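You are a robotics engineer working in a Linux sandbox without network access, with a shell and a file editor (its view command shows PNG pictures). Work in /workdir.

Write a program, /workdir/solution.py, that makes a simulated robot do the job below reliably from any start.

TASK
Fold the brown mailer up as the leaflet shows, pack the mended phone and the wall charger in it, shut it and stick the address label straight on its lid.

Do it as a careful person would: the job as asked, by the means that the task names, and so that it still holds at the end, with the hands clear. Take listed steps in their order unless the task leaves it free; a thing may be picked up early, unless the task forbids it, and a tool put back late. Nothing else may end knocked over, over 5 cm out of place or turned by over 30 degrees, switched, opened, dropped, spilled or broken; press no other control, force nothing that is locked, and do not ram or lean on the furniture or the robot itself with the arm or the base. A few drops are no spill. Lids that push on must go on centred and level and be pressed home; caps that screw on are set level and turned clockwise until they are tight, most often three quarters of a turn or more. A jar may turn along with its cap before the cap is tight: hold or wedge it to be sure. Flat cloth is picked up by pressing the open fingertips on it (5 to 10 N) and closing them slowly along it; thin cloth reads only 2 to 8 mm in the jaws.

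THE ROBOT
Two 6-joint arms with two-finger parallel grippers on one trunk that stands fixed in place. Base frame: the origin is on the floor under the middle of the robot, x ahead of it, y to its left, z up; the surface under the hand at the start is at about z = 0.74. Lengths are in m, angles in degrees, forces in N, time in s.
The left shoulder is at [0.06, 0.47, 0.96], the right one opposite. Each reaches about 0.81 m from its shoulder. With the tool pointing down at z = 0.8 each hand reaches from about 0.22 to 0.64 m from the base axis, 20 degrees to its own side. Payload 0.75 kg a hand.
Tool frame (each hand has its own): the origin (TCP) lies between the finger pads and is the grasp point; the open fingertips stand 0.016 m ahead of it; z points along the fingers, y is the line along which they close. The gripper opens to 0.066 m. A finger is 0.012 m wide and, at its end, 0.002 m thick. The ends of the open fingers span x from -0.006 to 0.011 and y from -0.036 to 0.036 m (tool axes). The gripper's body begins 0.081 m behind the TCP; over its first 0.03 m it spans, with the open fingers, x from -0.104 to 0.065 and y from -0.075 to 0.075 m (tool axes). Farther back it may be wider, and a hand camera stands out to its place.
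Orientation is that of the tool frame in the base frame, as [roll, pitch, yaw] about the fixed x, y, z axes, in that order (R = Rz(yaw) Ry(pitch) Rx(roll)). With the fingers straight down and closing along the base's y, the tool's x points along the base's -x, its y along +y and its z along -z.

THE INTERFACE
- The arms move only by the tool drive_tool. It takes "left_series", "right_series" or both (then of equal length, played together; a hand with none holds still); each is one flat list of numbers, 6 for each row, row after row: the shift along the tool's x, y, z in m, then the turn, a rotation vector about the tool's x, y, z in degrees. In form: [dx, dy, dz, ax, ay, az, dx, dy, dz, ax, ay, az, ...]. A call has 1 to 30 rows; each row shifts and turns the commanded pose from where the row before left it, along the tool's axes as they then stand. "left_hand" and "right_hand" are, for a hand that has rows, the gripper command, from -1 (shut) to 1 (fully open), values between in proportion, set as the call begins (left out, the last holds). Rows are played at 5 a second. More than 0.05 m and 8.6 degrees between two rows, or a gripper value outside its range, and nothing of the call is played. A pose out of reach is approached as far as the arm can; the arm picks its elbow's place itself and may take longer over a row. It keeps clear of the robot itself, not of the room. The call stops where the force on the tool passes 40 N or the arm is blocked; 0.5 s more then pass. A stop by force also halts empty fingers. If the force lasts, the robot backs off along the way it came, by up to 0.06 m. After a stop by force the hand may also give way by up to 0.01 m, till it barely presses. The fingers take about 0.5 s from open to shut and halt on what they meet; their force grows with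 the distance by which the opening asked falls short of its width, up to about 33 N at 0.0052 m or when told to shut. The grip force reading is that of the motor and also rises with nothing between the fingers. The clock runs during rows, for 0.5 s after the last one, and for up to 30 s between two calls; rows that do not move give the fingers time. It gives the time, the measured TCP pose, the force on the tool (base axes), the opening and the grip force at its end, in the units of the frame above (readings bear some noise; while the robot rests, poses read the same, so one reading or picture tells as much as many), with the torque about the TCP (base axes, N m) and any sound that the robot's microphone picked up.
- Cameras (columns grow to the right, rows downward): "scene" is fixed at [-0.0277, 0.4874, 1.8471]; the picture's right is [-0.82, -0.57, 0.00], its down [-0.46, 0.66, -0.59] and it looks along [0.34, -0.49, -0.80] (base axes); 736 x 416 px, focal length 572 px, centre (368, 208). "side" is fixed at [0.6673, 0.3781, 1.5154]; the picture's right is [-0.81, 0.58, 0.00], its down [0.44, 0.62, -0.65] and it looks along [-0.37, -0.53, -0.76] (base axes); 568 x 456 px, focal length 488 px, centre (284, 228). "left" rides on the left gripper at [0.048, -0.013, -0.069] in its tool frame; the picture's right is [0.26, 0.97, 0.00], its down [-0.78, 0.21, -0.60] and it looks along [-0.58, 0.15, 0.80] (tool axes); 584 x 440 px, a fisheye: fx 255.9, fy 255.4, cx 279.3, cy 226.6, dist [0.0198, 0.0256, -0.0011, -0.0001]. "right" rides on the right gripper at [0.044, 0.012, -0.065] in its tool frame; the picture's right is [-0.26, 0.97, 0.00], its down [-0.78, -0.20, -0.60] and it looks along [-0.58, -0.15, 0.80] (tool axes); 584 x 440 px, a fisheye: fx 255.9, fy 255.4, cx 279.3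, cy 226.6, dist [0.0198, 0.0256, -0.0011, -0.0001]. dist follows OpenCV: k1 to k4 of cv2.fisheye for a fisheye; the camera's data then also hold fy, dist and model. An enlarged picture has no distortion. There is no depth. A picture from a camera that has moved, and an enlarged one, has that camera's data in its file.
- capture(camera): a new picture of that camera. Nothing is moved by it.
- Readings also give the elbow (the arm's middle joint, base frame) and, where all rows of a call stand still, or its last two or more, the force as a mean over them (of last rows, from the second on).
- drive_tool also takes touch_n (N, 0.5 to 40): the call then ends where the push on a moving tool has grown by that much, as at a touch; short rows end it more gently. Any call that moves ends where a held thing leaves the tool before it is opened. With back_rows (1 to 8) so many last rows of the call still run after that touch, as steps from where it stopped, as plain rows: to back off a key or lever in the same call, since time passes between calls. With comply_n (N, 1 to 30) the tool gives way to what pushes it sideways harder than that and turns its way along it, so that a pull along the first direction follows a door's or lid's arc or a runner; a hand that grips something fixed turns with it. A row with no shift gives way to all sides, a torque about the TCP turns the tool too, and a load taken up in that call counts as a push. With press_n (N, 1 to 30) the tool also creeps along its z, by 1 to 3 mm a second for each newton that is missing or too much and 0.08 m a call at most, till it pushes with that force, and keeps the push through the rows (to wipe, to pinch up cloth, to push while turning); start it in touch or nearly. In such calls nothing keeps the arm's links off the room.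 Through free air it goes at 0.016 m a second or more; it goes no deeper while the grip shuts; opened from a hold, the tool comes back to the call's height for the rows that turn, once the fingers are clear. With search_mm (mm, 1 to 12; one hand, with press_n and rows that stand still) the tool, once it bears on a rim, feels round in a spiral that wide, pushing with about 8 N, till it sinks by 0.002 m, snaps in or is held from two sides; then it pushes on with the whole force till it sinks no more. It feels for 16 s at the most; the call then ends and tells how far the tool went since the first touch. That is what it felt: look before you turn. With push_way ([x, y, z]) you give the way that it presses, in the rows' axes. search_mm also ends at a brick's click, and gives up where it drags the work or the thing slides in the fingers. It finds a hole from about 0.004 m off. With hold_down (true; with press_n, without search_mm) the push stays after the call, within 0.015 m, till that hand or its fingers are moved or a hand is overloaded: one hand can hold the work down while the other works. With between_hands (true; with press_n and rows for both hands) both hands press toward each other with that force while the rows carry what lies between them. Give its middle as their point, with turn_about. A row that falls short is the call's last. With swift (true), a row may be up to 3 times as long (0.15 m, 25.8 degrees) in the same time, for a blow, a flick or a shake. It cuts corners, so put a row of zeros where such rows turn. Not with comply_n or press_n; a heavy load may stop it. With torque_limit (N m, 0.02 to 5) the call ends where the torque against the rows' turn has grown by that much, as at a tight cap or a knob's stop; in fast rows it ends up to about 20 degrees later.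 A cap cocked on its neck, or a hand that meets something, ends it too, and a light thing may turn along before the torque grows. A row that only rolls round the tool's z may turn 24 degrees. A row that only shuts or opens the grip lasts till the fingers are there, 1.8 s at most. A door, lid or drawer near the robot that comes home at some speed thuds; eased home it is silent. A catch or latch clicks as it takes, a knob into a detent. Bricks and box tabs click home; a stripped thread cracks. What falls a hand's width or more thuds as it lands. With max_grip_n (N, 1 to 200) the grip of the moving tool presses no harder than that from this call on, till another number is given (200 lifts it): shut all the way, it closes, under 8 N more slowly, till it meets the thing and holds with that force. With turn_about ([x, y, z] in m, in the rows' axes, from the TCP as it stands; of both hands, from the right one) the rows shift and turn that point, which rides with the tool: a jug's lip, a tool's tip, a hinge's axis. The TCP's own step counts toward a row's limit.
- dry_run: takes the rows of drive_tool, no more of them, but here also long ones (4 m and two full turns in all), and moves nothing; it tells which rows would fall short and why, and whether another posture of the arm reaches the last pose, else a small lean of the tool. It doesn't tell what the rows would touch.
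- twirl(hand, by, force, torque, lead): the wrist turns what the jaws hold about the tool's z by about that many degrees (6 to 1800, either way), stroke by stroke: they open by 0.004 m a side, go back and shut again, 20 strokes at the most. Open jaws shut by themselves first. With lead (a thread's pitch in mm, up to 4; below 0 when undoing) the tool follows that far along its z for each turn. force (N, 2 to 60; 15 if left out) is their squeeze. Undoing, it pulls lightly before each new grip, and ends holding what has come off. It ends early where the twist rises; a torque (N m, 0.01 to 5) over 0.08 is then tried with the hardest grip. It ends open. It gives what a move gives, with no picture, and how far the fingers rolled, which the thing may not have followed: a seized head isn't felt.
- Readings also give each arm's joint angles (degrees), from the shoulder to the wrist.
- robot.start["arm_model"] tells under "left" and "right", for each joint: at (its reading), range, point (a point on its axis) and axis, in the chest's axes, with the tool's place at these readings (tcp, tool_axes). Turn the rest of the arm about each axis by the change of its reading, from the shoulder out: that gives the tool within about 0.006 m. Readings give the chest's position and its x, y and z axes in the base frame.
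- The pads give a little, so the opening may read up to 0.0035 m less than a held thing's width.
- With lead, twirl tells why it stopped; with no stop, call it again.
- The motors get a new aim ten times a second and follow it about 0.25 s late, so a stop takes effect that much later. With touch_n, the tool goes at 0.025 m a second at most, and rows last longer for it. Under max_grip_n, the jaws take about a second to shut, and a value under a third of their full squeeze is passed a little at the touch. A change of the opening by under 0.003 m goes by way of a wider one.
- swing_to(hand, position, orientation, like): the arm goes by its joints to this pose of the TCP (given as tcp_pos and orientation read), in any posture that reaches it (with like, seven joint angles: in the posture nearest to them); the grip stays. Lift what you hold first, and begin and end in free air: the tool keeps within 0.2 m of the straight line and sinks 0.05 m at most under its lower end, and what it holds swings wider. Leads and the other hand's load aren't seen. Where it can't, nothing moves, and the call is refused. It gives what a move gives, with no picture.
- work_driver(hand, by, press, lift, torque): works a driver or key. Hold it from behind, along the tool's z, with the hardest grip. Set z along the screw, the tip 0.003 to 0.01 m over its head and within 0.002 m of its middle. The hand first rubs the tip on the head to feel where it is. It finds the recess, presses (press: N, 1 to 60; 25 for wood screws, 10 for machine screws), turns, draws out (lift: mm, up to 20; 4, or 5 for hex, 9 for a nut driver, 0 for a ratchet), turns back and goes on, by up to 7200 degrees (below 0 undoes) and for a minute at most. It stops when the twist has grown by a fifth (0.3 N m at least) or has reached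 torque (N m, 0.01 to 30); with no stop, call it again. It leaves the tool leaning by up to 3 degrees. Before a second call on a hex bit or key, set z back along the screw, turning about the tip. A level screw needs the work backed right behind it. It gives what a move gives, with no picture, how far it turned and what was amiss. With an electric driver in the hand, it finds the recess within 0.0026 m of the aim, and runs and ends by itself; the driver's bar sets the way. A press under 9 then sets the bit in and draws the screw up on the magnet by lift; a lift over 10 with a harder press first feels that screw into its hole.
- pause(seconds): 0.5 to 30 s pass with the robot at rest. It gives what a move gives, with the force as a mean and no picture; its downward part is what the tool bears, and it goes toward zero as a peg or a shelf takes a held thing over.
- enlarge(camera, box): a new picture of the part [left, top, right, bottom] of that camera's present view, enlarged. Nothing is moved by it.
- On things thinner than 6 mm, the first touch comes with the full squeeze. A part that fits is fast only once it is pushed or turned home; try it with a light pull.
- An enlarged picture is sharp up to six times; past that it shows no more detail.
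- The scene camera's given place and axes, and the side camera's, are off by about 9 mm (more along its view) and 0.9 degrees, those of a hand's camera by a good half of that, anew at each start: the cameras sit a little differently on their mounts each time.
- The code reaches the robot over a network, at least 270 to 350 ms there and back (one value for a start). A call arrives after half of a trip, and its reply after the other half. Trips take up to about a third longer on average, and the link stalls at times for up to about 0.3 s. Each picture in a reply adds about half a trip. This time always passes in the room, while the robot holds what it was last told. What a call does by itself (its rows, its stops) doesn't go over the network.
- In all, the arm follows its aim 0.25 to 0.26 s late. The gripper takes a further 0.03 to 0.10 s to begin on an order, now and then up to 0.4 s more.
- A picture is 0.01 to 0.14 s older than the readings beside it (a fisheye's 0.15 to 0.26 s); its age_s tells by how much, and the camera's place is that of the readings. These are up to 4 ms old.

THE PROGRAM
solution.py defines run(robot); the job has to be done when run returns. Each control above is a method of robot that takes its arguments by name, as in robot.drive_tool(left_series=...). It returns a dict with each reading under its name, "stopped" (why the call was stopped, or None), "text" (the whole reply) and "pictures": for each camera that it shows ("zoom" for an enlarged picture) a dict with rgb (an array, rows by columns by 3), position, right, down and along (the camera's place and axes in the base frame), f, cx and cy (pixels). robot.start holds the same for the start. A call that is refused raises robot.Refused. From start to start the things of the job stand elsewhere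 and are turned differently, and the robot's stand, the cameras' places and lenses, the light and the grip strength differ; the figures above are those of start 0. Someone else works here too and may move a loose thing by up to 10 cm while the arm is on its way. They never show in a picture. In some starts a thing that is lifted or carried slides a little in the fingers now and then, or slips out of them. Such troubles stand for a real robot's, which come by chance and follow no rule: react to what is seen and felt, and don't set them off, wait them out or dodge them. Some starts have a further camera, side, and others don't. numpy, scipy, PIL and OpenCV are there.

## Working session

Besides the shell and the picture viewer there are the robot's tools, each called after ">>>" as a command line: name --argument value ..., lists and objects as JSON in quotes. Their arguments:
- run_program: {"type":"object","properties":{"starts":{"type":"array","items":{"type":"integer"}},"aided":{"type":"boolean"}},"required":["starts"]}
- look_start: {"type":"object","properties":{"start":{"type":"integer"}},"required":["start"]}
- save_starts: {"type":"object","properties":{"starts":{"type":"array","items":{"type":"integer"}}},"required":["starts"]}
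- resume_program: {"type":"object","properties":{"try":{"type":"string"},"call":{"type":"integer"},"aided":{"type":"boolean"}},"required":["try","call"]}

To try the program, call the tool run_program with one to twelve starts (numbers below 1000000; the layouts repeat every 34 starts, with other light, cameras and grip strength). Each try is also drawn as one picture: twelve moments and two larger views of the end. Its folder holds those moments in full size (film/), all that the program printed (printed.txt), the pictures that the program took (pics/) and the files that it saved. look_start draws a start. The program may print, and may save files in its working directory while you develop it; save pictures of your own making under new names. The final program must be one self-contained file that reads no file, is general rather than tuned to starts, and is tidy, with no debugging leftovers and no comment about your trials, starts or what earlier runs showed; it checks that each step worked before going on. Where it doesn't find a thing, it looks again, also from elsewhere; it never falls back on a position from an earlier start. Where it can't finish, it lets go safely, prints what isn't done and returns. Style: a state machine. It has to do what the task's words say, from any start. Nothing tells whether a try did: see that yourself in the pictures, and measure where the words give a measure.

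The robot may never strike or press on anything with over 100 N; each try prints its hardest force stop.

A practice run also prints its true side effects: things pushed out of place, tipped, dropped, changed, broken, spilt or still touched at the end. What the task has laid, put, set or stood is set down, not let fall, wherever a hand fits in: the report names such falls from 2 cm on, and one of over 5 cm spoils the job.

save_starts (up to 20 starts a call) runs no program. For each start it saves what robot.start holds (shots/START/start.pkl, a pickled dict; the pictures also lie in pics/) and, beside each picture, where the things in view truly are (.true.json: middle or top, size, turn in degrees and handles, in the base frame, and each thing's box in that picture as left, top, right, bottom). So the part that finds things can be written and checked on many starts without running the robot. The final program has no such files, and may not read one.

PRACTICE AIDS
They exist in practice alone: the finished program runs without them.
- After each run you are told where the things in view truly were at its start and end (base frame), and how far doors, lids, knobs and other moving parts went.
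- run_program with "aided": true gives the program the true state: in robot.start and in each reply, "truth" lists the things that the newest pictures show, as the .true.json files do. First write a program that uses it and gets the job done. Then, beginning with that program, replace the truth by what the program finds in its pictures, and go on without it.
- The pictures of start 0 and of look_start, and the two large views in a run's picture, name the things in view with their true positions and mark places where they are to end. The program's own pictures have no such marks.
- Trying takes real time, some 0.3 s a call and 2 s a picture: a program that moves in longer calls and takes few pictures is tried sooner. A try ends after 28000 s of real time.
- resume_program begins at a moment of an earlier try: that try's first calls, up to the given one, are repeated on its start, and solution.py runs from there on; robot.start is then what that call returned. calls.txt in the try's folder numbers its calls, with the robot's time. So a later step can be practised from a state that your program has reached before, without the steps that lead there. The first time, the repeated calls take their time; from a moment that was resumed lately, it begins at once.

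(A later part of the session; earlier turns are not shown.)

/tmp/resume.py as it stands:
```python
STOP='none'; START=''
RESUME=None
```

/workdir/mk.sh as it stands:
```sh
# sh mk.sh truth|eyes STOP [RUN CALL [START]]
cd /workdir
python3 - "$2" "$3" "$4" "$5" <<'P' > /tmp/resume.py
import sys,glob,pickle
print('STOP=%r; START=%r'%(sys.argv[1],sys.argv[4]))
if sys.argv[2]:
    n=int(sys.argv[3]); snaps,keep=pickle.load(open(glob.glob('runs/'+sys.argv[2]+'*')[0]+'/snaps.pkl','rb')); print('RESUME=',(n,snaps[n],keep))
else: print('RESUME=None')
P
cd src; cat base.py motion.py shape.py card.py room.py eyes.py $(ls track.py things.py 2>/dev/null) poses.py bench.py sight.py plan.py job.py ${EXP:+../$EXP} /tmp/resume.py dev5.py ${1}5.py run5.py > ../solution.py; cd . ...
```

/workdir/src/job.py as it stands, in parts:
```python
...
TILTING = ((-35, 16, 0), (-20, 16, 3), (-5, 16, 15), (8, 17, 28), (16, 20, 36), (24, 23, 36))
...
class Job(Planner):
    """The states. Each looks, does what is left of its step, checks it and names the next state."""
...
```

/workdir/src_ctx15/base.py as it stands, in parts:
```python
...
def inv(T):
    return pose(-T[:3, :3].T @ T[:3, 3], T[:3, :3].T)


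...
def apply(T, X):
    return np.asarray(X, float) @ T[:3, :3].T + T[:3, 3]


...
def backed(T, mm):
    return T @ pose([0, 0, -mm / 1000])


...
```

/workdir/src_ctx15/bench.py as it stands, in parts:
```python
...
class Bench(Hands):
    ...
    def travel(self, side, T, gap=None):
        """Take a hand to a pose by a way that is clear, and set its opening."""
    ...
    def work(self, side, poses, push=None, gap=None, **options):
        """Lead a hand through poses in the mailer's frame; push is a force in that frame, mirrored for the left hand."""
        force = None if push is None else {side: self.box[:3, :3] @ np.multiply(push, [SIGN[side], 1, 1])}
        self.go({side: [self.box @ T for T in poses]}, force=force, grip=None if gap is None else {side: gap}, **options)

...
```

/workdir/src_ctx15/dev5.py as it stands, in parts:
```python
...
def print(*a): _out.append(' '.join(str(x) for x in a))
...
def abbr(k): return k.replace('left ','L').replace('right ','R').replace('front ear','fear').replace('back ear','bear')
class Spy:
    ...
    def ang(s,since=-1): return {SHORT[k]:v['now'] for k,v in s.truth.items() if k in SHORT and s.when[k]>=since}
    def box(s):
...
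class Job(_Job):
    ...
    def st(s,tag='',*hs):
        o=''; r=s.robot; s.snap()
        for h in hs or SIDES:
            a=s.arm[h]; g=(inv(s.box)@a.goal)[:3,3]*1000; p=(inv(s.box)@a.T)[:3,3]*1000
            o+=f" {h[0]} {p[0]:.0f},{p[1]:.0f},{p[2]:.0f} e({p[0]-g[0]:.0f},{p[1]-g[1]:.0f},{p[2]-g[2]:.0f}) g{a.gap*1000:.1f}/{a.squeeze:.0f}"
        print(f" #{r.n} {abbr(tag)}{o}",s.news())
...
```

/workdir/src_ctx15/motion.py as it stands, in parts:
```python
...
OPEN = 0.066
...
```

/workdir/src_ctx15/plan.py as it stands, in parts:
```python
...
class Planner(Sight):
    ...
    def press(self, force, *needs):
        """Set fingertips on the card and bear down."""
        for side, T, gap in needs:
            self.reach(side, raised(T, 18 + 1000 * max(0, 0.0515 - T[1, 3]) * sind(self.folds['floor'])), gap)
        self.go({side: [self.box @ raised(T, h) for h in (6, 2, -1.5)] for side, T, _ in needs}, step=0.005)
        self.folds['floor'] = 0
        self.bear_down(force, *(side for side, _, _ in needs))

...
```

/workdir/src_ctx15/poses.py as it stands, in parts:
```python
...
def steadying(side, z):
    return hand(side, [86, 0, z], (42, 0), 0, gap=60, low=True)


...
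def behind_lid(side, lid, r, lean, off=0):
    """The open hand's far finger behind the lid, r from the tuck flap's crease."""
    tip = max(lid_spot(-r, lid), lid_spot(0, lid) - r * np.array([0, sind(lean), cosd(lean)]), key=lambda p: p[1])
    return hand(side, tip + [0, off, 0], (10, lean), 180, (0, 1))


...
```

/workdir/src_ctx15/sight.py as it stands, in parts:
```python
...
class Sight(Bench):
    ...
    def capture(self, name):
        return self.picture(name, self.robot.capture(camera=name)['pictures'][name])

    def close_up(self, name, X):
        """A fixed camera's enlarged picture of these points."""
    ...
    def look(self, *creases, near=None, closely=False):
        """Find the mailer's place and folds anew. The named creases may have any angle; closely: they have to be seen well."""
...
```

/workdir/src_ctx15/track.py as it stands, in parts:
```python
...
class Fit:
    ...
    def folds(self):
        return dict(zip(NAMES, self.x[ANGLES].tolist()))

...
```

```bash
cd /workdir; for k in 9; do echo "=== $k"; sed -n '/fold_wings/,$p' runs/086_start$k/out.txt | cut -c1-210 | head -90; done
```

```text
=== 9
== #806 t1277 fold_wings
  #810 look93 b0.79 lid>-1/0.8 Lwing>1/0.7
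room left [ 350. -100.  -90.] 16
 #821 20 F1.5 l -118,33,104 e(-1,-3,2) g0.0/26 box(-2,0,1,t3) Lwing=22
 #822 45 F1.3 l -110,15,101 e(-1,-4,2) g0.0/26 box(-2,1,1,t3) Lwing=48
 #823 70 F1.2 l -95,5,99 e(-1,-2,2) g0.0/26 box(-2,1,0,t3) Lwing=70
 #824 100 F1.5 l -77,8,104 e(-3,-3,-1) g0.0/26 box(-1,1,-0,t3) Lwing=94
 #825 130 F1.7 l -60,34,109 e(-4,2,-1) g0.0/25 box(-0,1,-1,t2) Lwing=122 lid=-8
 #826 160 F1.7 l -47,50,106 e(-5,1,-1) g0.0/26 box(-0,2,-1) Lwing=152
 #827 172 F1.5 l -42,60,107 e(-4,3,1) g0.0/26 box(-0,2,-1) Lwing=171
  #832 look95 b0.71 Lwing>89/0.7
  #836 look96 b0.70 lid>-1/0.6 Rwing>-1/0.4
room left None 15
  #844 look97 b0.75 front>88/0.9
room right None 16
 #860 20 F1.6 r 118,34,102 e(2,0,-1) g0.0/26 box(-1,-1,0,t1) back=84 Rwing=24 Lwing=89 lid=-3
 #861 45 F1.4 r 110,15,98 e(0,-2,-1) g0.0/25 box(-1,-1,0,t1) Rwing=40
 #862 70 F1.4 r 96,5,97 e(1,-1,-0) g0.0/26 Rwing=62
 #863 100 F1.4 r 75,11,102 e(1,-1,-3) g0.0/26 Rwing=89
 #865 130 F1.9 r 55,30,107 e(-0,-4,-3) g0.0/26 box(-2,-1,2) Rwing=112 lid=-16
 #867 160 F2.4 r 39,45,105 e(-2,-4,-3) g0.0/26 box(-2,-1,2) Ltop=90 Linner=89 Rwing=134 lid=-25
 #868 172 F2.6 r 36,52,103 e(-2,-4,-3) g0.0/26 box(-2,-1,1) Rwing=141 lid=-29
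  #873 look100 b0.77 lid>-12 Rwing>79/0.9
  !! [('fold_wings', 2326), ('expect', 2015)] Rwing=77
fold_wings: the right wing stands at 79 degrees
== #888 t1421 fold_wings
  #892 look103 b0.80 lid>-13/0.9 Rwing>79/0.9
room left [412.5 -60.  -90. ] 16
room left [412.5 -60.  -90. ] 16
  #919 look107 b0.78 front>89/0.8
room right None 16
 #937 100 F1.3 r 68,19,112 e(-5,-5,-0) g0.0/26 Rwing=85 lid=-15
 #938 130 F1.1 r 47,39,115 e(-7,-7,1) g0.0/26 Rwing=110 lid=-30
 #939 160 F1.2 r 34,56,110 e(-7,-5,2) g0.0/26 Rwing=128 lid=-41
 #940 172 F1.4 r 30,63,107 e(-8,-5,2) g0.0/26 Rwing=133 lid=-46
  #945 look110 b0.79 lid>-22 Rwing>79/0.9
  !! [('fold_wings', 2326), ('expect', 2015)] Rwing=77
fold_wings: the right wing stands at 79 degrees
== #959 t1535 fold_wings
  #963 look113 b0.77 lid>-22/0.8 Rwing>79/0.9
room left None 16
room right None 16
 #979 100 F1.3 r 69,29,116 e(-4,-3,-0) g0.0/26 Rwing=83 lid=-24
 #980 130 F1.1 r 48,50,116 e(-6,-4,1) g0.0/26 Rwing=107 lid=-41
 #981 160 F1.1 r 35,66,109 e(-5,-3,3) g0.0/25 Rwing=124 lid=-52
 #982 172 F1.2 r 32,72,105 e(-7,-3,3) g0.0/26 Rwing=130 lid=-57
  #987 look116 b0.80 lid>-28 Rwing>79/0.9
  !! [('fold_wings', 2326), ('expect', 2015)] Rwing=77
fold_wings: the right wing stands at 79 degrees
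== #1001 t1608 fold_wings
  #1005 look119 b0.78 lid>-28/0.8 Rwing>79/0.9
room left [337.5  -0.  -90. ] 16
room left [337.5  -0.  -90. ] 16
route 24 -3
  #1032 look123 b0.82 front>90/0.9
room right None 16
 #1050 100 F1.3 r 70,36,119 e(-3,-3,0) g0.0/26 Rwing=84 lid=-30
 #1051 130 F1.2 r 51,60,117 e(-3,-2,2) g0.0/26 Rwing=106 lid=-49
 #1052 160 F1.1 r 37,74,108 e(-4,-1,3) g0.0/26 Rwing=124 lid=-59
 #1053 172 F1.1 r 33,78,103 e(-5,-2,4) g0.0/25 Rwing=130 lid=-63
  #1058 look126 b0.80 Rwing>79/0.9
  !! [('fold_wings', 2326), ('expect', 2015)] Rwing=77
fold_wings: the right wing stands at 79 degrees
== #1072 t1728 end {'Lfear': 89, 'Louter': 90, 'front': 90, 'Ltop': 89, 'Linner': 90, 'Rinner': 90, 'Lbear': 89, 'back': 83, 'Rbear': 89, 'Rwing': 77, 'Rtop': 89, 'Lwing': 89, 'Router': 90, 'lid': -33, 'Rfear':
```

```bash
cd /workdir; for k in 11; do echo "=== $k"; sed -n '/fold_wings/,$p' runs/086_start$k/out.txt | cut -c1-200 | head -75; done
```

```text
=== 11
== #644 t984 fold_wings
  #648 look71 b0.77 lid>-0/0.7 Lwing>1/0.9
room left None 16
 #653 20 F1.5 l -116,34,105 e(0,-1,3) g0.0/24 box(-1,-1,-0,t2) Lwing=19
 #654 45 F1.3 l -107,18,102 e(2,-0,3) g0.0/24 box(-1,-1,0,t2) Lwing=46
 #655 70 F1.3 l -94,8,101 e(0,2,3) g0.0/24 box(-1,-0,0,t2) Lwing=69
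 #656 100 F1.3 l -75,12,104 e(-1,-1,-0) g0.0/24 box(-0,-0,-0,t1) Lwing=97
 #657 130 F1.4 l -59,35,109 e(-4,2,-1) g0.0/24 lid=-5 Lwing=127
 #658 160 F1.2 l -43,53,108 e(-2,3,0) g0.0/24 Lwing=166
 #659 172 F1.2 l -38,56,105 e(-0,-1,-1) g0.0/24 Lwing=172
  #663 look72 b0.67 Lwing>93/0.7
  #666 look73 b0.66 lid>-0/0.5 Rwing>0/0.4
room left None 16
  #673 look74 b0.76 front>89/0.9
room right None 16
 #691 20 F1.7 r 116,36,103 e(-0,1,1) g0.0/26 box(-0,-1,-0,t2) Rwing=18 lid=-0 Lwing=92
 #692 45 F1.5 r 107,18,100 e(-2,-0,0) g0.0/26 box(0,-0,-0,t2) Rwing=46 front=91
 #693 70 F1.3 r 93,9,98 e(-2,3,1) g0.0/26 box(0,-1,-0,t2) Rwing=70
 #694 100 F1.2 r 72,13,104 e(-1,0,-0) g0.0/25 box(0,-1,-0,t2) Rwing=103 lid=-4
 #695 130 F1.1 r 55,35,108 e(1,1,-2) g0.0/26 box(0,-1,-0,t2) Rwing=139
 #696 160 F1.0 r 39,50,107 e(-2,0,-1) g0.0/26 Rwing=167
 #697 172 F1.0 r 35,56,105 e(-3,-1,-1) g0.0/26 Rwing=172 lid=-8 back=84
  #702 look77 b0.77 Rwing>96/0.8
== #702 t1075 fold_tuck
  #706 look78 b0.78 lid>-0/0.7 tuck>-0/0.6
room right None 16
  #719 look79 b0.86 lid>-41/0.9 tuck>57/0.8
== #719 t1110 pack
  #726 find81 phone [ 418. -242.   -0.] c0.75 err(-1,0,-8,0.3)
room 0 None 16
  #734 look82 b0.81 front>90/0.9
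  #739 find83 phone [ 417. -241.   -0.] c0.79 err(0,-1,-8,0.3)
  #763 packed85 phone [344.   17.5 -90.6] c0.74 err(1,-1,-8,-0.1) inbox[ 0.3  1.7 11. ] 0.7 t0
  #769 find87 charger [ 519.8 -227.3  -91.3] c0.00 err(-8,-1,-9,-0.4)
  #769 find88 charger [ 388.1 -291.7   -6.1] c0.12 err(123,86,-9,-85.6)
  #774 find89 charger [ 519.3 -219.6  -93.2] c0.48 err(0,0,-9,1.5)
room 0 None 16
  #779 find90 charger [ 519.8 -227.   -92.6] c0.74 err(-7,-1,-9,0.9)
  #802 packed92 charger [343.7  13.5 -89.9] c0.55 err(-8,1,-9,-0.8) inbox[-4.7  2.7 28. ] 180.7 t0
== #803 t1252 shut
  #807 look93 b0.81 lid>-41/0.8 tuck>56/0.7
room right None 11
  #811 look94 b0.78 Linner>82
 #818 lid 28 F0.3 r 22,-1,151 e(0,4,15) g62.9/10 box(-1,-4,-1) Rwing=93 lid=12 back=91 tuck=61 front=87
 #819 lid 35 F0.3 r 21,-4,144 e(-0,6,22) g60.8/9 box(-2,-4,-1) tuck=72
 #820 lid 42 F0.3 r 21,-2,129 e(0,10,20) g59.5/10 box(-2,-5,-2) tuck=91
 #821 lid 49 F0.9 r 21,-0,114 e(1,11,17) g56.5/9 box(-2,-5,-2) lid=16 tuck=106
 #822 lid 57 F1.5 r 20,-2,101 e(1,10,15) g52.9/8 box(-3,-6,-3) lid=22 tuck=117
 #823 lid 66 F2.1 r 20,-5,95 e(1,11,19) g52.0/9 box(-3,-7,-3) lid=27 tuck=120
 #824 lid 74 F3.0 r 19,-5,89 e(-0,14,18) g52.6/12 box(-3,-7,-3) lid=31 tuck=122
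 #825 lid 80 F2.6 r 15,-25,78 e(-4,-2,10) g50.2/5 box(-6,-33,-3) lid=36 tuck=135
  #838 look95 b0.79 mv(-0,-45,2) lid>-2/0.9 tuck>73 Rwing>78
  !! [('shut', 2434), ('expect', 2015)] Rwing=74 lid=-3 tuck=72 Ltop=91 Linner=89
shut: the lid stands at -0 degrees
== #847 t1322 shut
  #851 look98 b0.80 lid>-2/0.9 tuck>72/1.0
room right [362.5 -20.  -90. ] 16
drag 1 [('l', array([-86.,   0.]), 0.06), ('r', array([86.,  0.]), 0.06)] 16
  #859 look100 b0.64 Rtop>83
  !! [('shut', 2405), ('make_room', 1718), ('move', 1823)] box(-0,-8,-3) Rwing=76
shut: something is in the way of the right hand
  #869 look101 b0.75 mv(0,-6,-3)
  #875 look102 b0.83 Rinner>84
== #875 t1386 shut
  #879 look103 b0.82 lid>-1/0.9 tuck>71/0.9
room right [ 325. -100.  -90.] 16
drag 1 [('l', array([-86.,   0.]), 0.06), ('r', array([86.,  0.]), 0.06)] 16
  !! [('shut', 2405), ('make_room', 1718), ('move', 1823)] box(0,-2,-0) 
shut: something is in the way of the right hand
== #903 t1437 shut
  #907 look108 b0.83 lid>-2/0.9 tuck>73/0.9
room right None 16
 #917 lid 28 F0.3 r 21,-5,136 e(-1,1,-0) g54.9/1 lid=23 tuck=76
 #918 lid 35 F0.3 r 21,-7,126 e(0,3,3) g54.9/1 box(1,-3,-2) Rtop=92 tuck=93
 #919 lid 42 F0.3 r 21,-6,115 e(0,6,6) g54.9/1 box(1,-3,-2) lid=26 Rtop=95 tuck=107 Rinner=84
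```

```bash
cd /workdir; for k in 10 12; do echo "=== $k"; sed -n '/fold_wings/,$p' runs/086_start$k/out.txt | grep -v "find\|packed" | cut -c1-170 | sed -n '11,46p'; done
```

```text
=== 10
  #720 look86 b0.62 Lwing>89/0.6
  #723 look87 b0.64 lid>0/0.5 Rwing>-0/0.4
room left None 15
  #730 look88 b0.71 front>89/0.9
room right None 16
 #746 20 F1.6 r 119,34,103 e(2,-1,1) g0.0/26 box(1,-1,-1,t2) back=84 Rwing=19 Lwing=91 lid=-0
 #747 45 F1.5 r 110,17,100 e(0,-1,1) g0.0/26 box(1,-1,-1,t2) Rwing=44
 #748 70 F1.4 r 94,8,99 e(-0,1,2) g0.0/26 box(1,-2,-0,t2) Rwing=71
 #749 100 F1.6 r 77,12,103 e(2,1,-1) g0.0/26 box(0,-1,0,t1) Rwing=94
 #750 130 F1.9 r 61,33,110 e(4,2,-0) g0.0/26 box(-0,-1,1,t1) Rwing=123 lid=-4
 #751 160 F1.9 r 47,50,108 e(5,2,0) g0.0/26 Rwing=156
 #752 172 F1.7 r 41,60,106 e(3,3,0) g0.0/26 Rwing=172 lid=-9
  #756 look91 b0.72 Rwing>94/0.6
== #756 t1284 fold_tuck
  #759 look92 b0.74 lid>-0/0.7 tuck>-1/0.5
room right None 14
  #770 look93 b0.81 lid>-41/0.8 tuck>58/0.8
== #770 t1319 pack
room 0 None 16
  #784 look96 b0.76 front>90/0.8
room 0 None 16
== #844 t1443 shut
  #847 look106 b0.78 lid>-40/0.8 tuck>58/0.7
room right None 16
 #857 lid 28 F0.3 r 25,-1,150 e(3,4,14) g63.2/10 box(-1,-2,-1) back=91 Rwing=91 lid=13 tuck=61
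 #858 lid 35 F0.3 r 25,-1,139 e(4,9,17) g62.6/10 box(-1,-2,-1) tuck=78
 #859 lid 42 F0.3 r 25,-0,122 e(5,11,13) g60.7/10 box(-1,-2,-1) lid=16 tuck=96
 #860 lid 49 F1.1 r 25,2,108 e(5,13,11) g57.0/9 box(-1,-2,-1) lid=20 tuck=110
 #861 lid 57 F1.7 r 24,-0,99 e(4,12,13) g54.8/8 box(-1,-2,-1) lid=26 tuck=116
 #862 lid 66 F2.4 r 23,-3,93 e(4,12,17) g54.5/11 box(-1,-2,-1) lid=31
 #863 lid 74 F3.3 r 22,-4,89 e(3,15,17) g56.0/14 box(-1,-2,-1) lid=35
 #864 lid 80 F4.0 r 22,-4,89 e(3,18,21) g57.7/14 box(-1,-2,-1) 
 #865 lid 80 F4.0 r 22,-4,89 e(2,18,20) g57.8/14 box(-1,-2,-1) 
 #866 lid 80 F4.0 r 22,-4,89 e(2,18,20) g58.1/14 box(-1,-3,-1) 
 #867 lid 80 F4.0 r 21,-5,89 e(2,18,20) g58.1/14 box(-1,-3,-1) 
  !! [('shut', 2425)] box(-1,-3,-1) 
=== 12
  #665 look80 b0.66 Lwing>93/0.5
  #669 look81 b0.70 lid>-0/0.7 Rwing>0/0.7
room left None 16
  #676 look82 b0.70 front>90/0.8
room right None 16
 #689 20 F1.5 r 116,33,103 e(-1,-2,1) g0.0/26 box(0,-0,-0,t2) Lwing=92 lid=-0 Rwing=21
 #690 45 F1.4 r 108,18,101 e(-1,-0,1) g0.0/26 box(0,-0,-0,t2) Rwing=45
 #691 70 F1.3 r 94,7,100 e(-0,1,3) g0.0/26 box(0,-1,0,t2) front=91 Rwing=68
 #692 100 F1.3 r 74,11,104 e(0,-1,0) g0.0/26 box(0,-1,0,t1) Rwing=98
 #693 130 F1.3 r 57,33,109 e(2,-0,-1) g0.0/26 box(-0,-1,0,t1) lid=-4 Rwing=131
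 #694 160 F1.2 r 41,51,109 e(0,1,1) g0.0/26 Rwing=165
 #695 172 F1.2 r 38,57,107 e(-0,-1,1) g0.0/26 lid=-8 Rwing=172
  #699 look85 b0.66 Rwing>93/0.6
== #699 t1062 fold_tuck
  #702 look86 b0.68 lid>-0/0.6 tuck>-0/0.5
room right None 16
  #713 look87 b0.77 lid>-44/0.8 tuck>59/0.7
== #713 t1095 pack
room 0 None 16
  #726 look90 b0.75 front>90/0.9
room 0 None 16
route 24 -3
== #784 t1199 shut
  #787 look99 b0.78 lid>-41/0.8 tuck>58/0.8
room right None 16
  #791 look100 b0.70 Linner>83
 #797 lid 28 F0.3 r 25,-1,150 e(4,4,14) g63.0/9 box(-1,-3,-1) Ltop=91 Linner=89 Lwing=88 back=89 front=85 lid=17 tuck=64 Rwing=93
 #798 lid 35 F0.3 r 26,-1,139 e(4,9,17) g61.5/9 box(-1,-3,-1) tuck=80
 #799 lid 42 F0.3 r 26,-1,123 e(5,11,14) g59.9/9 box(-1,-3,-1) lid=20 tuck=99
 #800 lid 49 F1.0 r 25,-0,110 e(5,11,14) g55.9/10 box(-1,-3,-1) lid=24 tuck=112
  #801 STOP stopped in row 3 (right hand): the held thing left the tool; the commanded pose is now the
  #805 STOP stopped in row 2 (right hand): the held thing left the tool; the commanded pose is now the
 #809 lid 57 F1.3 r 23,-6,97 e(3,6,11) g52.0/8 box(1,-11,-3) tuck=119
 #810 lid 66 F1.7 r 22,-7,88 e(3,8,12) g50.7/6 box(1,-11,-3) lid=30 tuck=125
 #811 lid 74 F2.4 r 22,-7,84 e(3,12,13) g51.4/8 box(1,-11,-3) lid=34
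 #812 lid 80 F3.4 r 21,-7,85 e(2,16,17) g51.7/10 box(1,-11,-3) tuck=128
```

```bash
cd /workdir; for k in 1 3 30 2 6 0 8 13; do echo "=== $k"; grep " 172 F\|lid 28\|lid 35\|lid 49\|lid 66\|lid 80" runs/086_start$k/out.txt | cut -c1-150; done
```

```text
=== 1
 #732 172 F1.4 l -40,59,104 e(-2,2,-1) g0.1/25 Lwing=172
 #770 172 F1.3 r 41,60,105 e(3,2,-1) g0.0/26 lid=-8 Rwing=172
 #882 lid 28 F0.3 r 22,-6,139 e(0,-1,2) g54.9/1 back=89 front=87 lid=28 Rwing=90 tuck=66
 #883 lid 35 F0.3 r 20,-11,125 e(-1,-1,3) g54.8/1 lid=34 tuck=78
 #885 lid 49 F0.3 r 18,-16,99 e(-1,-5,2) g50.5/2 lid=50 tuck=98
 #887 lid 66 F0.3 r 18,-21,79 e(-1,-5,3) g50.3/2 lid=65
 #889 lid 80 F0.3 r 18,-26,68 e(-1,-3,0) g49.8/1 lid=79 tuck=97
=== 3
 #899 172 F1.2 l -37,58,107 e(1,0,1) g0.0/24 box(0,0,-2) Lwing=172 back=84 lid=-6
 #938 172 F1.1 r 38,57,107 e(-0,0,1) g0.0/26 lid=-7 Rwing=172
 #1106 lid 28 F0.3 r 21,-6,141 e(-1,-1,4) g57.1/0 Lwing=90 lid=25 Rwing=92 tuck=65
 #1107 lid 35 F0.3 r 20,-12,127 e(-1,-2,5) g55.5/1 lid=32 tuck=78
 #1109 lid 49 F0.3 r 18,-16,101 e(-2,-5,5) g50.7/2 lid=48 tuck=98
 #1111 lid 66 F0.3 r 17,-20,81 e(-2,-5,4) g50.6/2 lid=63
 #1113 lid 80 F0.3 r 18,-26,70 e(-1,-4,2) g50.2/0 lid=76
=== 30
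 #864 172 F1.0 l -36,57,105 e(2,-0,-1) g0.0/22 box(1,0,-2) Lwing=172
 #903 172 F0.9 r 37,57,104 e(-2,-0,-2) g0.2/22 Rwing=172 lid=-7
 #1015 lid 28 F0.3 r 24,-7,140 e(2,-1,3) g55.1/1 front=87 Rwing=93 lid=28 tuck=65
 #1016 lid 35 F0.3 r 23,-12,125 e(2,-2,3) g55.1/0 lid=35 tuck=76
 #1018 lid 49 F0.3 r 20,-15,100 e(-0,-3,3) g49.2/2 lid=49 tuck=101
 #1020 lid 66 F0.3 r 19,-19,79 e(-0,-4,3) g51.0/3 lid=64 tuck=106
 #1022 lid 80 F0.3 r 19,-25,69 e(-0,-2,1) g50.0/0 lid=77
=== 2
 #883 172 F1.2 l -38,58,106 e(-0,1,1) g0.1/25 box(0,1,-2) Lwing=172 lid=-6
 #921 172 F1.0 r 39,58,105 e(1,1,-1) g0.2/25 Rwing=172 lid=-9
 #1077 lid 28 F0.3 r 22,0,150 e(0,5,13) g64.0/10 back=91 lid=14 tuck=61
 #1078 lid 35 F0.3 r 23,0,137 e(2,10,15) g63.4/10 tuck=79
 #1080 lid 49 F1.0 r 23,1,107 e(3,12,11) g58.0/10 lid=22 tuck=110
 #1086 lid 66 F1.4 r 19,-16,83 e(-0,-1,7) g50.1/3 lid=56 tuck=113
 #1092 lid 80 F0.5 r 19,-28,65 e(-0,-5,-3) g49.3/0 lid=81 tuck=97
=== 6
 #677 172 F1.0 l -37,57,106 e(1,-0,0) g0.0/23 Lwing=172
 #718 172 F1.6 r 39,59,106 e(1,2,0) g0.1/26 lid=-8 Rwing=172
 #854 lid 28 F0.3 r 22,-2,150 e(0,4,13) g63.0/9 back=91 lid=15 Rwing=92 tuck=67
 #855 lid 35 F0.3 r 22,-2,140 e(1,8,18) g61.0/10 tuck=82
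 #857 lid 49 F1.0 r 22,-0,111 e(2,11,14) g54.7/8 lid=23 tuck=113
 #863 lid 66 F0.4 r 18,-19,79 e(-1,-3,3) g50.0/3 lid=61 tuck=111
 #865 lid 80 F0.3 r 18,-24,68 e(-1,-2,0) g50.2/3 lid=77 tuck=100
=== 0
 #629 172 F1.1 l -37,56,105 e(1,-1,-1) g0.1/26 Lwing=172
 #667 172 F1.1 r 38,58,105 e(-2,2,-1) g0.2/26 lid=-8 Rwing=172
 #777 lid 28 F0.3 r 22,0,149 e(-0,6,12) g62.8/10 Ltop=91 Linner=89 Lwing=89 back=90 lid=15 front=86 tuck=69 Rwing=92
 #778 lid 35 F0.3 r 22,-0,137 e(1,10,15) g61.6/10 tuck=85
 #780 lid 49 F0.9 r 22,-0,109 e(2,11,12) g55.1/7 box(-0,-2,-0) lid=22 tuck=114
 #782 lid 66 F0.6 r 17,-17,80 e(-2,-2,4) g50.2/3 box(-0,-2,-1) lid=57 tuck=116
 #784 lid 80 F0.3 r 18,-23,70 e(-2,-1,1) g50.9/4 box(-0,-2,-1) lid=73 tuck=107
=== 8
 #714 172 F1.1 l -38,62,105 e(0,1,-1) g0.2/15 box(3,2,-4) Lwing=164
 #753 172 F1.6 r 42,66,107 e(3,5,1) g0.0/16 box(-2,0,4) Rwing=172
 #868 lid 28 F0.3 r 25,1,151 e(3,7,14) g62.5/12 box(-0,-2,-1) back=91 lid=12 tuck=67 Rwing=90 front=86
 #869 lid 35 F0.3 r 25,1,139 e(4,11,17) g61.2/11 tuck=84
 #871 lid 49 F1.2 r 26,3,111 e(6,14,14) g53.7/10 lid=19 tuck=116
 #877 lid 66 F0.9 r 20,-17,80 e(1,-1,4) g51.3/3 box(-1,-4,-2) lid=55 tuck=119
 #879 lid 80 F0.3 r 20,-24,70 e(0,-1,1) g51.6/4 box(-1,-4,-2) lid=73 tuck=112
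=== 13
 #741 172 F1.0 l -38,58,106 e(0,0,0) g0.0/24 box(1,-0,-2) Lwing=172
 #773 172 F0.6 r 39,57,107 e(1,-0,1) g0.0/24 box(2,-1,-0) lid=-6 Rwing=-3
 #844 172 F1.1 r 38,58,106 e(-0,0,0) g0.3/23 Rwing=172
 #952 lid 28 F0.3 r 20,-8,140 e(-1,-2,3) g55.1/1 lid=30 back=88 tuck=62 Rwing=91 front=86
 #953 lid 35 F0.3 r 20,-12,125 e(-1,-2,3) g55.2/1 lid=36 tuck=76
 #955 lid 49 F0.3 r 16,-18,99 e(-3,-6,3) g50.9/3 lid=51 tuck=96
 #957 lid 66 F0.3 r 16,-23,79 e(-3,-7,3) g50.4/1 lid=66
 #959 lid 80 F0.3 r 16,-27,69 e(-3,-5,1) g50.3/0 lid=78
```

```bash
cd /workdir; cat /tmp/v2.py; cat tools/tr.py; sed -n '/#867 lid/,$p' runs/086_start10/out.txt | cut -c1-170 | head -24; ls runs/086_start10 runs/086_start10/film; ls runs/086_start10/pics | sed -n '/^08[4-9]/p' | tr '\n' ' ' | cut -c1-900
```

```text
exec(open('/workdir/tools/looks.py').read())
ims=[]
for a in sys.argv[2:]:
    run,i,*names=a.split(':'); l=looks(run if '_' in run else '083_start'+run)[int(i)]
    ims+=[tag(p.raw,f'{run}:{i} {l["kind"]} {p.name}') for p in pics(l) if not names or p.name[:2] in names]
sheet(ims,int(sys.argv[1]),1800//int(sys.argv[1]))
# python3 tools/tr.py RUN N0 N1 : fingertip places in the box frame (of the last look before N0)
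exec(open('/workdir/tools/env.py').read()); import zlib
np.set_printoptions(precision=0,suppress=True)
run,n0,n1=sys.argv[1],int(sys.argv[2]),int(sys.argv[3])
log,looks=pickle.load(open(f'/workdir/runs/{run}/log.pkl','rb')); snaps,keep=pickle.load(open(f'/workdir/runs/{run}/snaps.pkl','rb'))
st=pickle.loads(zlib.decompress(keep)); d=pickle.loads(zlib.decompress(snaps[max(k for k in snaps if k<=n1)]))
arms={s:Arm(s,{**start(0),**st}) for s in SIDES}
for s in SIDES: arms[s].offset,arms[s].base=d['arms'][s]['offset'],d['arms'][s]['base']
for n,c,a,r in log:
    if n0<=n<=n1 and c in('drive_tool','swing_to'):
        L=[l for l in looks if l['pics'][0][0]<n][-1]; box=L['truth']['box'] if L['truth'] else L['box']; o=f'{n} '
        for s in SIDES:
            arms[s].read(r); T=inv(box)@arms[s].T; o+=f"{s[0]}{'*' if s+'_series' in a else ' '}{T[:3,3]*1000} g{arms[s].gap*1000:.0f}/{arms[s].squeeze:.0f} F{box[:3,:3].T@r[s+'_force']} "
        print(o,(r['stopped'] or '')[:40])
 #867 lid 80 F4.0 r 21,-5,89 e(2,18,20) g58.1/14 box(-1,-3,-1) 
  !! [('shut', 2425)] box(-1,-3,-1) 
shut: the lid does not go down
  #868 STOP stopped in row 2 (right hand): the held thing left the tool; the commanded pose is now the
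  #870 STOP stopped (right hand): the held thing left the tool; the commanded pose is now the measured
  peek floor 0.06
  #880 look108 b0.07 mv(56,-110,18) tuck>99 Louter>52 Ltop>38 Linner>70 Lbear>-30 Lwing>44 Rwing>8 OFF(-10,-61,-39.2) BAD{'Louter': (52, 90), 'Ltop': (38, 88), 'Lbear': (
  peek floor 0.22
  #888 look109 b0.26 mv(22,-118,-33) lid>-34 tuck>67 Lwing>29 Rwing>44 OFF(-35,-37,-90.0) BAD{'back': (82, 91), 'Lwing': (29, 91), 'lid': (-34, -4)}
  !! [('recover', 2559), ('look', 1729), ('look', 1577)] box(10,-68,57) Rwing=50 lid=-4 tuck=70
getting clear: the mailer is not seen plainly
  peek floor 0.25
  #895 look110 b0.25 mv(22,-118,-33) Lwing>25 Rwing>44 OFF(-35,-37,-89.9) BAD{'Lwing': (25, 91), 'lid': (-35, -4), 'tuck': (63, 70)}
  peek floor 0.24
  #901 look111 b0.25 mv(21,-119,-33) tuck>66 Lwing>28 Rwing>44 OFF(-38,-37,-89.9) BAD{'back': (84, 91), 'Lwing': (28, 91), 'lid': (-35, -4)}
  !! [('recover', 2559), ('look', 1729), ('look', 1577)] box(10,-68,57) 
getting clear: the mailer is not seen plainly
  peek floor 0.24
  #908 look112 b0.27 mv(22,-118,-33) tuck>70 Lwing>36 OFF(-36,-37,-90.0) BAD{'Rwing': (91, 50), 'Lwing': (36, 91), 'lid': (-41, -4)}
  peek floor 0.24
  #914 look113 b0.25 mv(21,-120,-33) lid>-34 tuck>66 Lwing>28 Rwing>44 OFF(-38,-37,-89.9) BAD{'back': (83, 91), 'Lwing': (28, 91), 'lid': (-34, -4)}
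  !! [('recover', 2559), ('look', 1729), ('look', 1577)] box(10,-68,57) 
getting clear: the mailer is not seen plainly
== #914 t1645 shut
runs/086_start10:
calls.txt
film
film.png
log.pkl
out.txt
pics
printed.txt
snaps.pkl
solution.py

runs/086_start10/film:
00_0s.png
01_44s.png
02_101s.png
03_198s.png
04_305s.png
05_472s.png
06_729s.png
07_909s.png
08_1126s.png
09_1397s.png
10_1732s.png
11_2114s.png
084_right.json 084_right.png 085_zoom.json 085_zoom.png 
```

```bash
cd /workdir; export OMP_NUM_THREADS=1; python3 tools/tr.py 086_start10 848 860; python3 tools/tr.py 086_start1 874 884;  python3 tools/tr.py 086_start30 1008 1016; python3 tools/tr.py 086_start11 812 820; python3 /tmp/v2.py 3 086_start10:106 086_start10:107
```

```text
848 l*[-84.  -2.  82.] g60/0 F[-4. -4.  3.] r [222.  24. 202.] g41/0 F[-0.  5. -0.]  
852 l*[-85.  -3.  63.] g60/0 F[0. 1. 4.] r [222.  25. 202.] g41/0 F[-0.  3. -1.]  
853 l*[-86.  -3.  62.] g60/0 F[ 2.  2. 13.] r [222.  25. 202.] g41/0 F[-1.  3. -1.]  
854 l [-86.  -3.  62.] g60/0 F[ 2.  2. 13.] r*[ 31. 114. 172.] g66/0 F[-0.  2.  4.]  
855 l [-86.  -3.  62.] g60/0 F[ 2.  2. 14.] r*[ 22. 115. 114.] g66/0 F[-1.  1.  4.]  
856 l [-85.  -4.  62.] g60/0 F[ 2. -0. 12.] r*[ 26.   4. 159.] g66/1 F[-8. 12.  3.]  
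857 l [-85.  -4.  62.] g60/0 F[ 2.  1. 13.] r*[ 25.  -1. 150.] g63/10 F[ 1.  4. 10.]  
858 l [-85.  -4.  62.] g60/0 F[ 1.  2. 12.] r*[ 25.   0. 139.] g63/10 F[ 3.  5. 12.]  
859 l [-86.  -4.  62.] g60/0 F[ 2.  1. 14.] r*[ 25.   0. 122.] g61/10 F[4. 2. 8.]  
860 l [-86.  -4.  62.] g60/0 F[ 2.  1. 13.] r*[ 25.   2. 108.] g57/9 F[1. 6. 8.]  
877 l*[-87.  -0.  62.] g60/0 F[2. 2. 3.] r [222.  19. 203.] g41/0 F[-0.  5. -1.]  
878 l*[-90.  -1.  59.] g60/0 F[ 1.  0. 12.] r [222.  19. 203.] g41/0 F[-1.  4. -1.]  
879 l [-90.  -1.  59.] g60/0 F[-0.  0. 11.] r*[ 31. 117. 171.] g66/0 F[0. 1. 3.]  
880 l [-90.  -1.  59.] g60/0 F[-0.  1. 12.] r*[ 22. 117. 111.] g66/0 F[-0.  1.  2.]  
881 l [-90.  -1.  59.] g60/0 F[ 0.  0. 11.] r*[ 23.  -4. 153.] g66/0 F[-8. 11. -1.]  
882 l [-90.  -1.  59.] g60/0 F[-0.  1. 11.] r*[ 22.  -7. 139.] g55/1 F[-3.  3. -2.]  
883 l [-90.  -1.  59.] g60/0 F[-0.  2. 11.] r*[ 20. -12. 125.] g55/1 F[-7.  6.  1.]  
884 l [-90.  -1.  59.] g60/0 F[-1.  0. 10.] r*[ 20. -15. 111.] g55/1 F[-5.  4.  1.]  
1010 l*[-86.  -4.  63.] g60/0 F[2. 1. 3.] r [219.  26. 206.] g41/0 F[-0.  5. -1.]  
1011 l*[-90.  -3.  59.] g60/0 F[-1. -1. 10.] r [220.  26. 206.] g41/0 F[-0.  5. -2.]  
1012 l [-90.  -3.  59.] g60/0 F[-1. -1. 10.] r*[ 27. 114. 176.] g66/0 F[-1.  0.  3.]  
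1013 l [-90.  -3.  59.] g60/0 F[-1. -2. 10.] r*[ 21. 115. 116.] g66/0 F[0. 2. 3.]  
1014 l [-90.  -3.  59.] g60/0 F[-1. -1. 10.] r*[ 24.  -2. 154.] g66/0 F[-6. 10. -2.]  
1015 l [-90.  -3.  59.] g60/0 F[-1. -1. 10.] r*[ 24.  -6. 140.] g55/1 F[-5.  8. -0.]  
1016 l [-90.  -3.  59.] g60/0 F[-2. -2. 10.] r*[ 23. -11. 125.] g55/0 F[-4.  6. -1.]  
812 l*[-88.  -1.  64.] g60/0 F[1. 2. 4.] r [222.  30. 200.] g41/0 F[-2.  3. -0.]  
813 l*[-93.  -3.  56.] g60/0 F[-0.  1.  8.] r [222.  30. 200.] g41/0 F[-2.  3. -1.]  
814 l [-93.  -3.  56.] g60/0 F[0. 1. 6.] r*[ 33. 116. 175.] g66/0 F[-17.  16.   1.]  
815 l [-93.  -3.  56.] g60/0 F[-0.  2.  8.] r*[ 33. 116. 175.] g66/0 F[-15.  16.   2.]  
816 l [-93.  -3.  56.] g60/0 F[0. 2. 8.] r*[ 22. 115. 114.] g66/0 F[-1.  1.  3.]  
817 l [-93.  -5.  56.] g59/0 F[-2.  0.  6.] r*[ 24.   4. 159.] g66/1 F[-13.  14.   4.]  
818 l [-95.  -6.  51.] g60/0 F[-0.  2.  2.] r*[ 23.  -1. 151.] g63/10 F[-3.  4.  6.]  
819 l [-95.  -7.  51.] g60/0 F[0. 1. 2.] r*[ 21.  -4. 144.] g61/9 F[ 3.  1. 11.]  
820 l [-96.  -7.  50.] g60/0 F[0. 0. 2.] r*[ 22.  -2. 129.] g60/10 F[-2.  4. 11.]  
```

View /workdir/view/a.png

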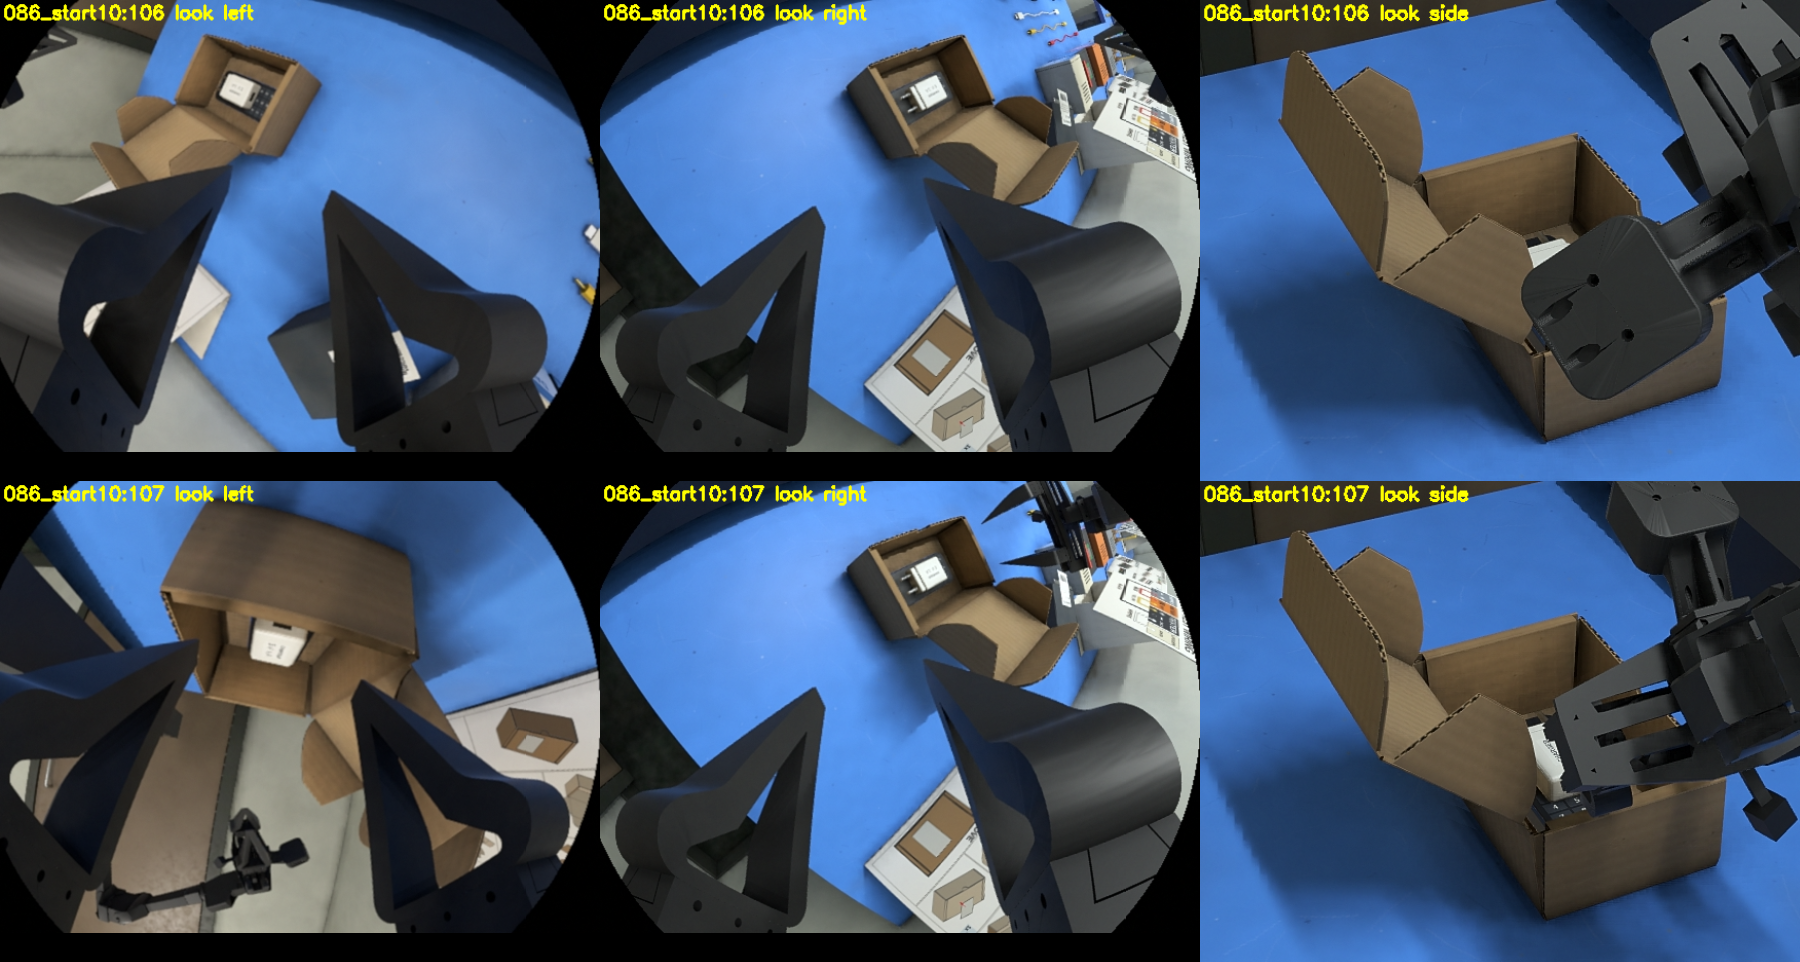

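```bash
cd /workdir; cat > exp/shut1.py <<'E'

def shut(self):
    side, other = 'right', 'left'
    r = self.robot
    def tell(tag, zoom=False):
        for c in ('side', 'scene', 'left', 'right'): r.capture(camera=c)
        A = r.ang(r.n - 3)
        self.st(tag)
        print('     ', ' '.join(f'{abbr(k)}={A[k]:.1f}' for k in ('back', 'lid', 'right wing', 'left wing', 'right outer', 'right top', 'right inner', 'left outer', 'left top', 'left inner') if k in A))
        if zoom:
            for s in (1, -1):
                p = self.close_up('side', apply(self.box, [[s * .08, .05, .06], [s * .08, .02, .07]])); print('zoom', r.n)
    self.look('lid', 'tuck')
    lid = self.folds['lid']
    first = behind_lid(side, lid, 16, 0, 22)
    self.press(8, (other, steadying(other, 61.5), 0.06))
    self.travel(side, self.box @ backed(first, 60), OPEN)
    self.work(side, [first], step=0.015)
    tell('first')
    for n in ('right lid wing', 'left lid wing', 'right inner wall', 'right wall top', 'lid', 'right outer wall', 'left inner wall'):
        t = r.truth[n]; B = inv(r.box())
        print(n, {k: (apply(B, v) * 1000 if k in ('centre', 'pivot') else v) for k, v in t.items() if k not in ('name', 'box')})
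    self.work(side, [behind_lid(side, *p) for p in [(lid, 16, 0), *TILTING[:3]] if p[0] >= lid], (0, -0.7, 0), step=0.015)
    tell('-5')
    for p in ((4, 17, 24), (10, 18, 30), (16, 20, 36), (24, 23, 36), (30, 25, 36)):
        self.work(side, [behind_lid(side, *p)], (0, -0.7, 0), step=0.015)
        tell(str(p[0]), p[0] in (10, 30))
    raise SystemExit
Job.shut = shut
E
grep -n "def abbr" src/eyes5.py | head -2; EXP=exp/shut1.py sh mk.sh eyes none 086_start10 844 shut; echo ok
```

```text
ok
```

>>> resume_program --try "086_start10" --call 844 --aided true

```text
start 10: the program ran to its end; ended at 1424 s after 0 calls; force stops 0; side effects: none; picture: runs/087_start10/film.png
truly, at the start (base frame, m): brown mailer middle [0.368, -0.037, 0.741], turned -118.0 degrees; mended phone middle [0.266, -0.357, 0.748], turned 131.0 degrees; brown mailer inside top [0.371, -0.039, 0.743], turned -118.0 degrees; wall charger middle [0.46, -0.309, 0.749], turned 10.0 degrees; address label middle [0.488, 0.237, 0.815], turned -113.0 degrees; brown mailer front wall middle [0.296, 0.0, 0.741], turned to 0.0 degrees (shut 90.0, open 0.0); brown mailer left front ear middle [0.347, 0.095, 0.741], turned to -0.0 degrees (shut 90.0, open 0.0); brown mailer left outer wall middle [0.422, 0.067, 0.741], turned to -0.0 degrees (shut 90.0, open 0.0); brown mailer left wall top middle [0.437, 0.097, 0.741], turned to -0.0 degrees (shut 90.0, open 0.0); brown mailer left back ear middle [0.488, 0.021, 0.741], turned to 0.0 degrees (shut 90.0, open 0.0); brown mailer back wall middle [0.44, -0.075, 0.741], turned to -0.0 degrees (shut 90.0, open 0.0); brown mailer left inner wall middle [0.452, 0.125, 0.741], turned to -0.0 degrees (shut 90.0, open 0.0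); brown mailer right back ear middle [0.389, -0.169, 0.741], turned to 0.0 degrees (shut 90.0, open 0.0); brown mailer right front ear middle [0.247, -0.096, 0.741], turned to -0.0 degrees (shut 90.0, open 0.0); brown mailer right inner wall middle [0.283, -0.199, 0.741], turned to -0.0 degrees (shut 90.0, open 0.0); brown mailer right lid wing middle [0.465, -0.199, 0.741], turned to 0.0 degrees (shut 90.0, open 0.0)
truly, at the end (base frame, m): brown mailer middle [0.345, -0.082, 0.741], turned -90.0 degrees; mended phone middle [0.35, -0.078, 0.751], turned 90.0 degrees; brown mailer inside top [0.349, -0.082, 0.743], turned -90.0 degrees; wall charger middle [0.351, -0.086, 0.768], turned -89.0 degrees; address label middle [0.488, 0.241, 0.815], turned -115.0 degrees; brown mailer right inner wall middle [0.344, -0.265, 0.742], turned to 0.1 degrees (shut 90.0, open 0.0); brown mailer left inner wall middle [0.345, 0.101, 0.742], turned to 0.7 degrees (shut 90.0, open 0.0); brown mailer right wall top middle [0.344, -0.233, 0.742], turned to -0.1 degrees (shut 90.0, open 0.0); brown mailer left wall top middle [0.345, 0.069, 0.742], turned to 0.6 degrees (shut 90.0, open 0.0); brown mailer right outer wall middle [0.344, -0.2, 0.742], turned to 0.0 degrees (shut 90.0, open 0.0); brown mailer left outer wall middle [0.345, 0.036, 0.742], turned to 0.0 degrees (shut 90.0, open 0.0); label feeder middle [0.53, 0.221, 0.777], turned -115.0 degrees; brown mailer right back ear middle [0.424, -0.19, 0.742], turned to 0.3 degrees (shut 90.0, open 0.0); brown mailer left back ear middle [0.424, 0.025, 0.742], turned to 0.2 degrees (shut 90.0, open 0.0); brown mailer right front ear middle [0.265, -0.189, 0.742], turned to 0.2 degrees (shut 90.0, open 0.0); brown mailer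 left front ear middle [0.265, 0.026, 0.742], turned to 0.1 degrees (shut 90.0, open 0.0)
truly, parts that move: brown mailer front wall turns from 90 (shut) to 0 (open) degrees: 0 at the start, -0.1 to 0.3 on the way, 0.2 at the end; brown mailer left front ear turns from 90 (shut) to 0 (open) degrees: -0 at the start, -0 to 0.2 on the way, 0.1 at the end; brown mailer left outer wall turns from 90 (shut) to 0 (open) degrees: -0 at the start, -0.1 to 0.4 on the way, 0 at the end; brown mailer left wall top turns from 90 (shut) to 0 (open) degrees: -0 at the start, -0.8 to 0.6 on the way, 0.6 at the end; brown mailer left back ear turns from 90 (shut) to 0 (open) degrees: 0 at the start, 0 to 0.5 on the way, 0.2 at the end; brown mailer back wall turns from 90 (shut) to 0 (open) degrees: -0 at the start, -0 to 0.1 on the way, 0 at the end; brown mailer left inner wall turns from 90 (shut) to 0 (open) degrees: -0 at the start, -0 to 1 on the way, 0.7 at the end; brown mailer right back ear turns from 90 (shut) to 0 (open) degrees: 0 at the start, 0 to 0.5 on the way, 0.3 at the end
```

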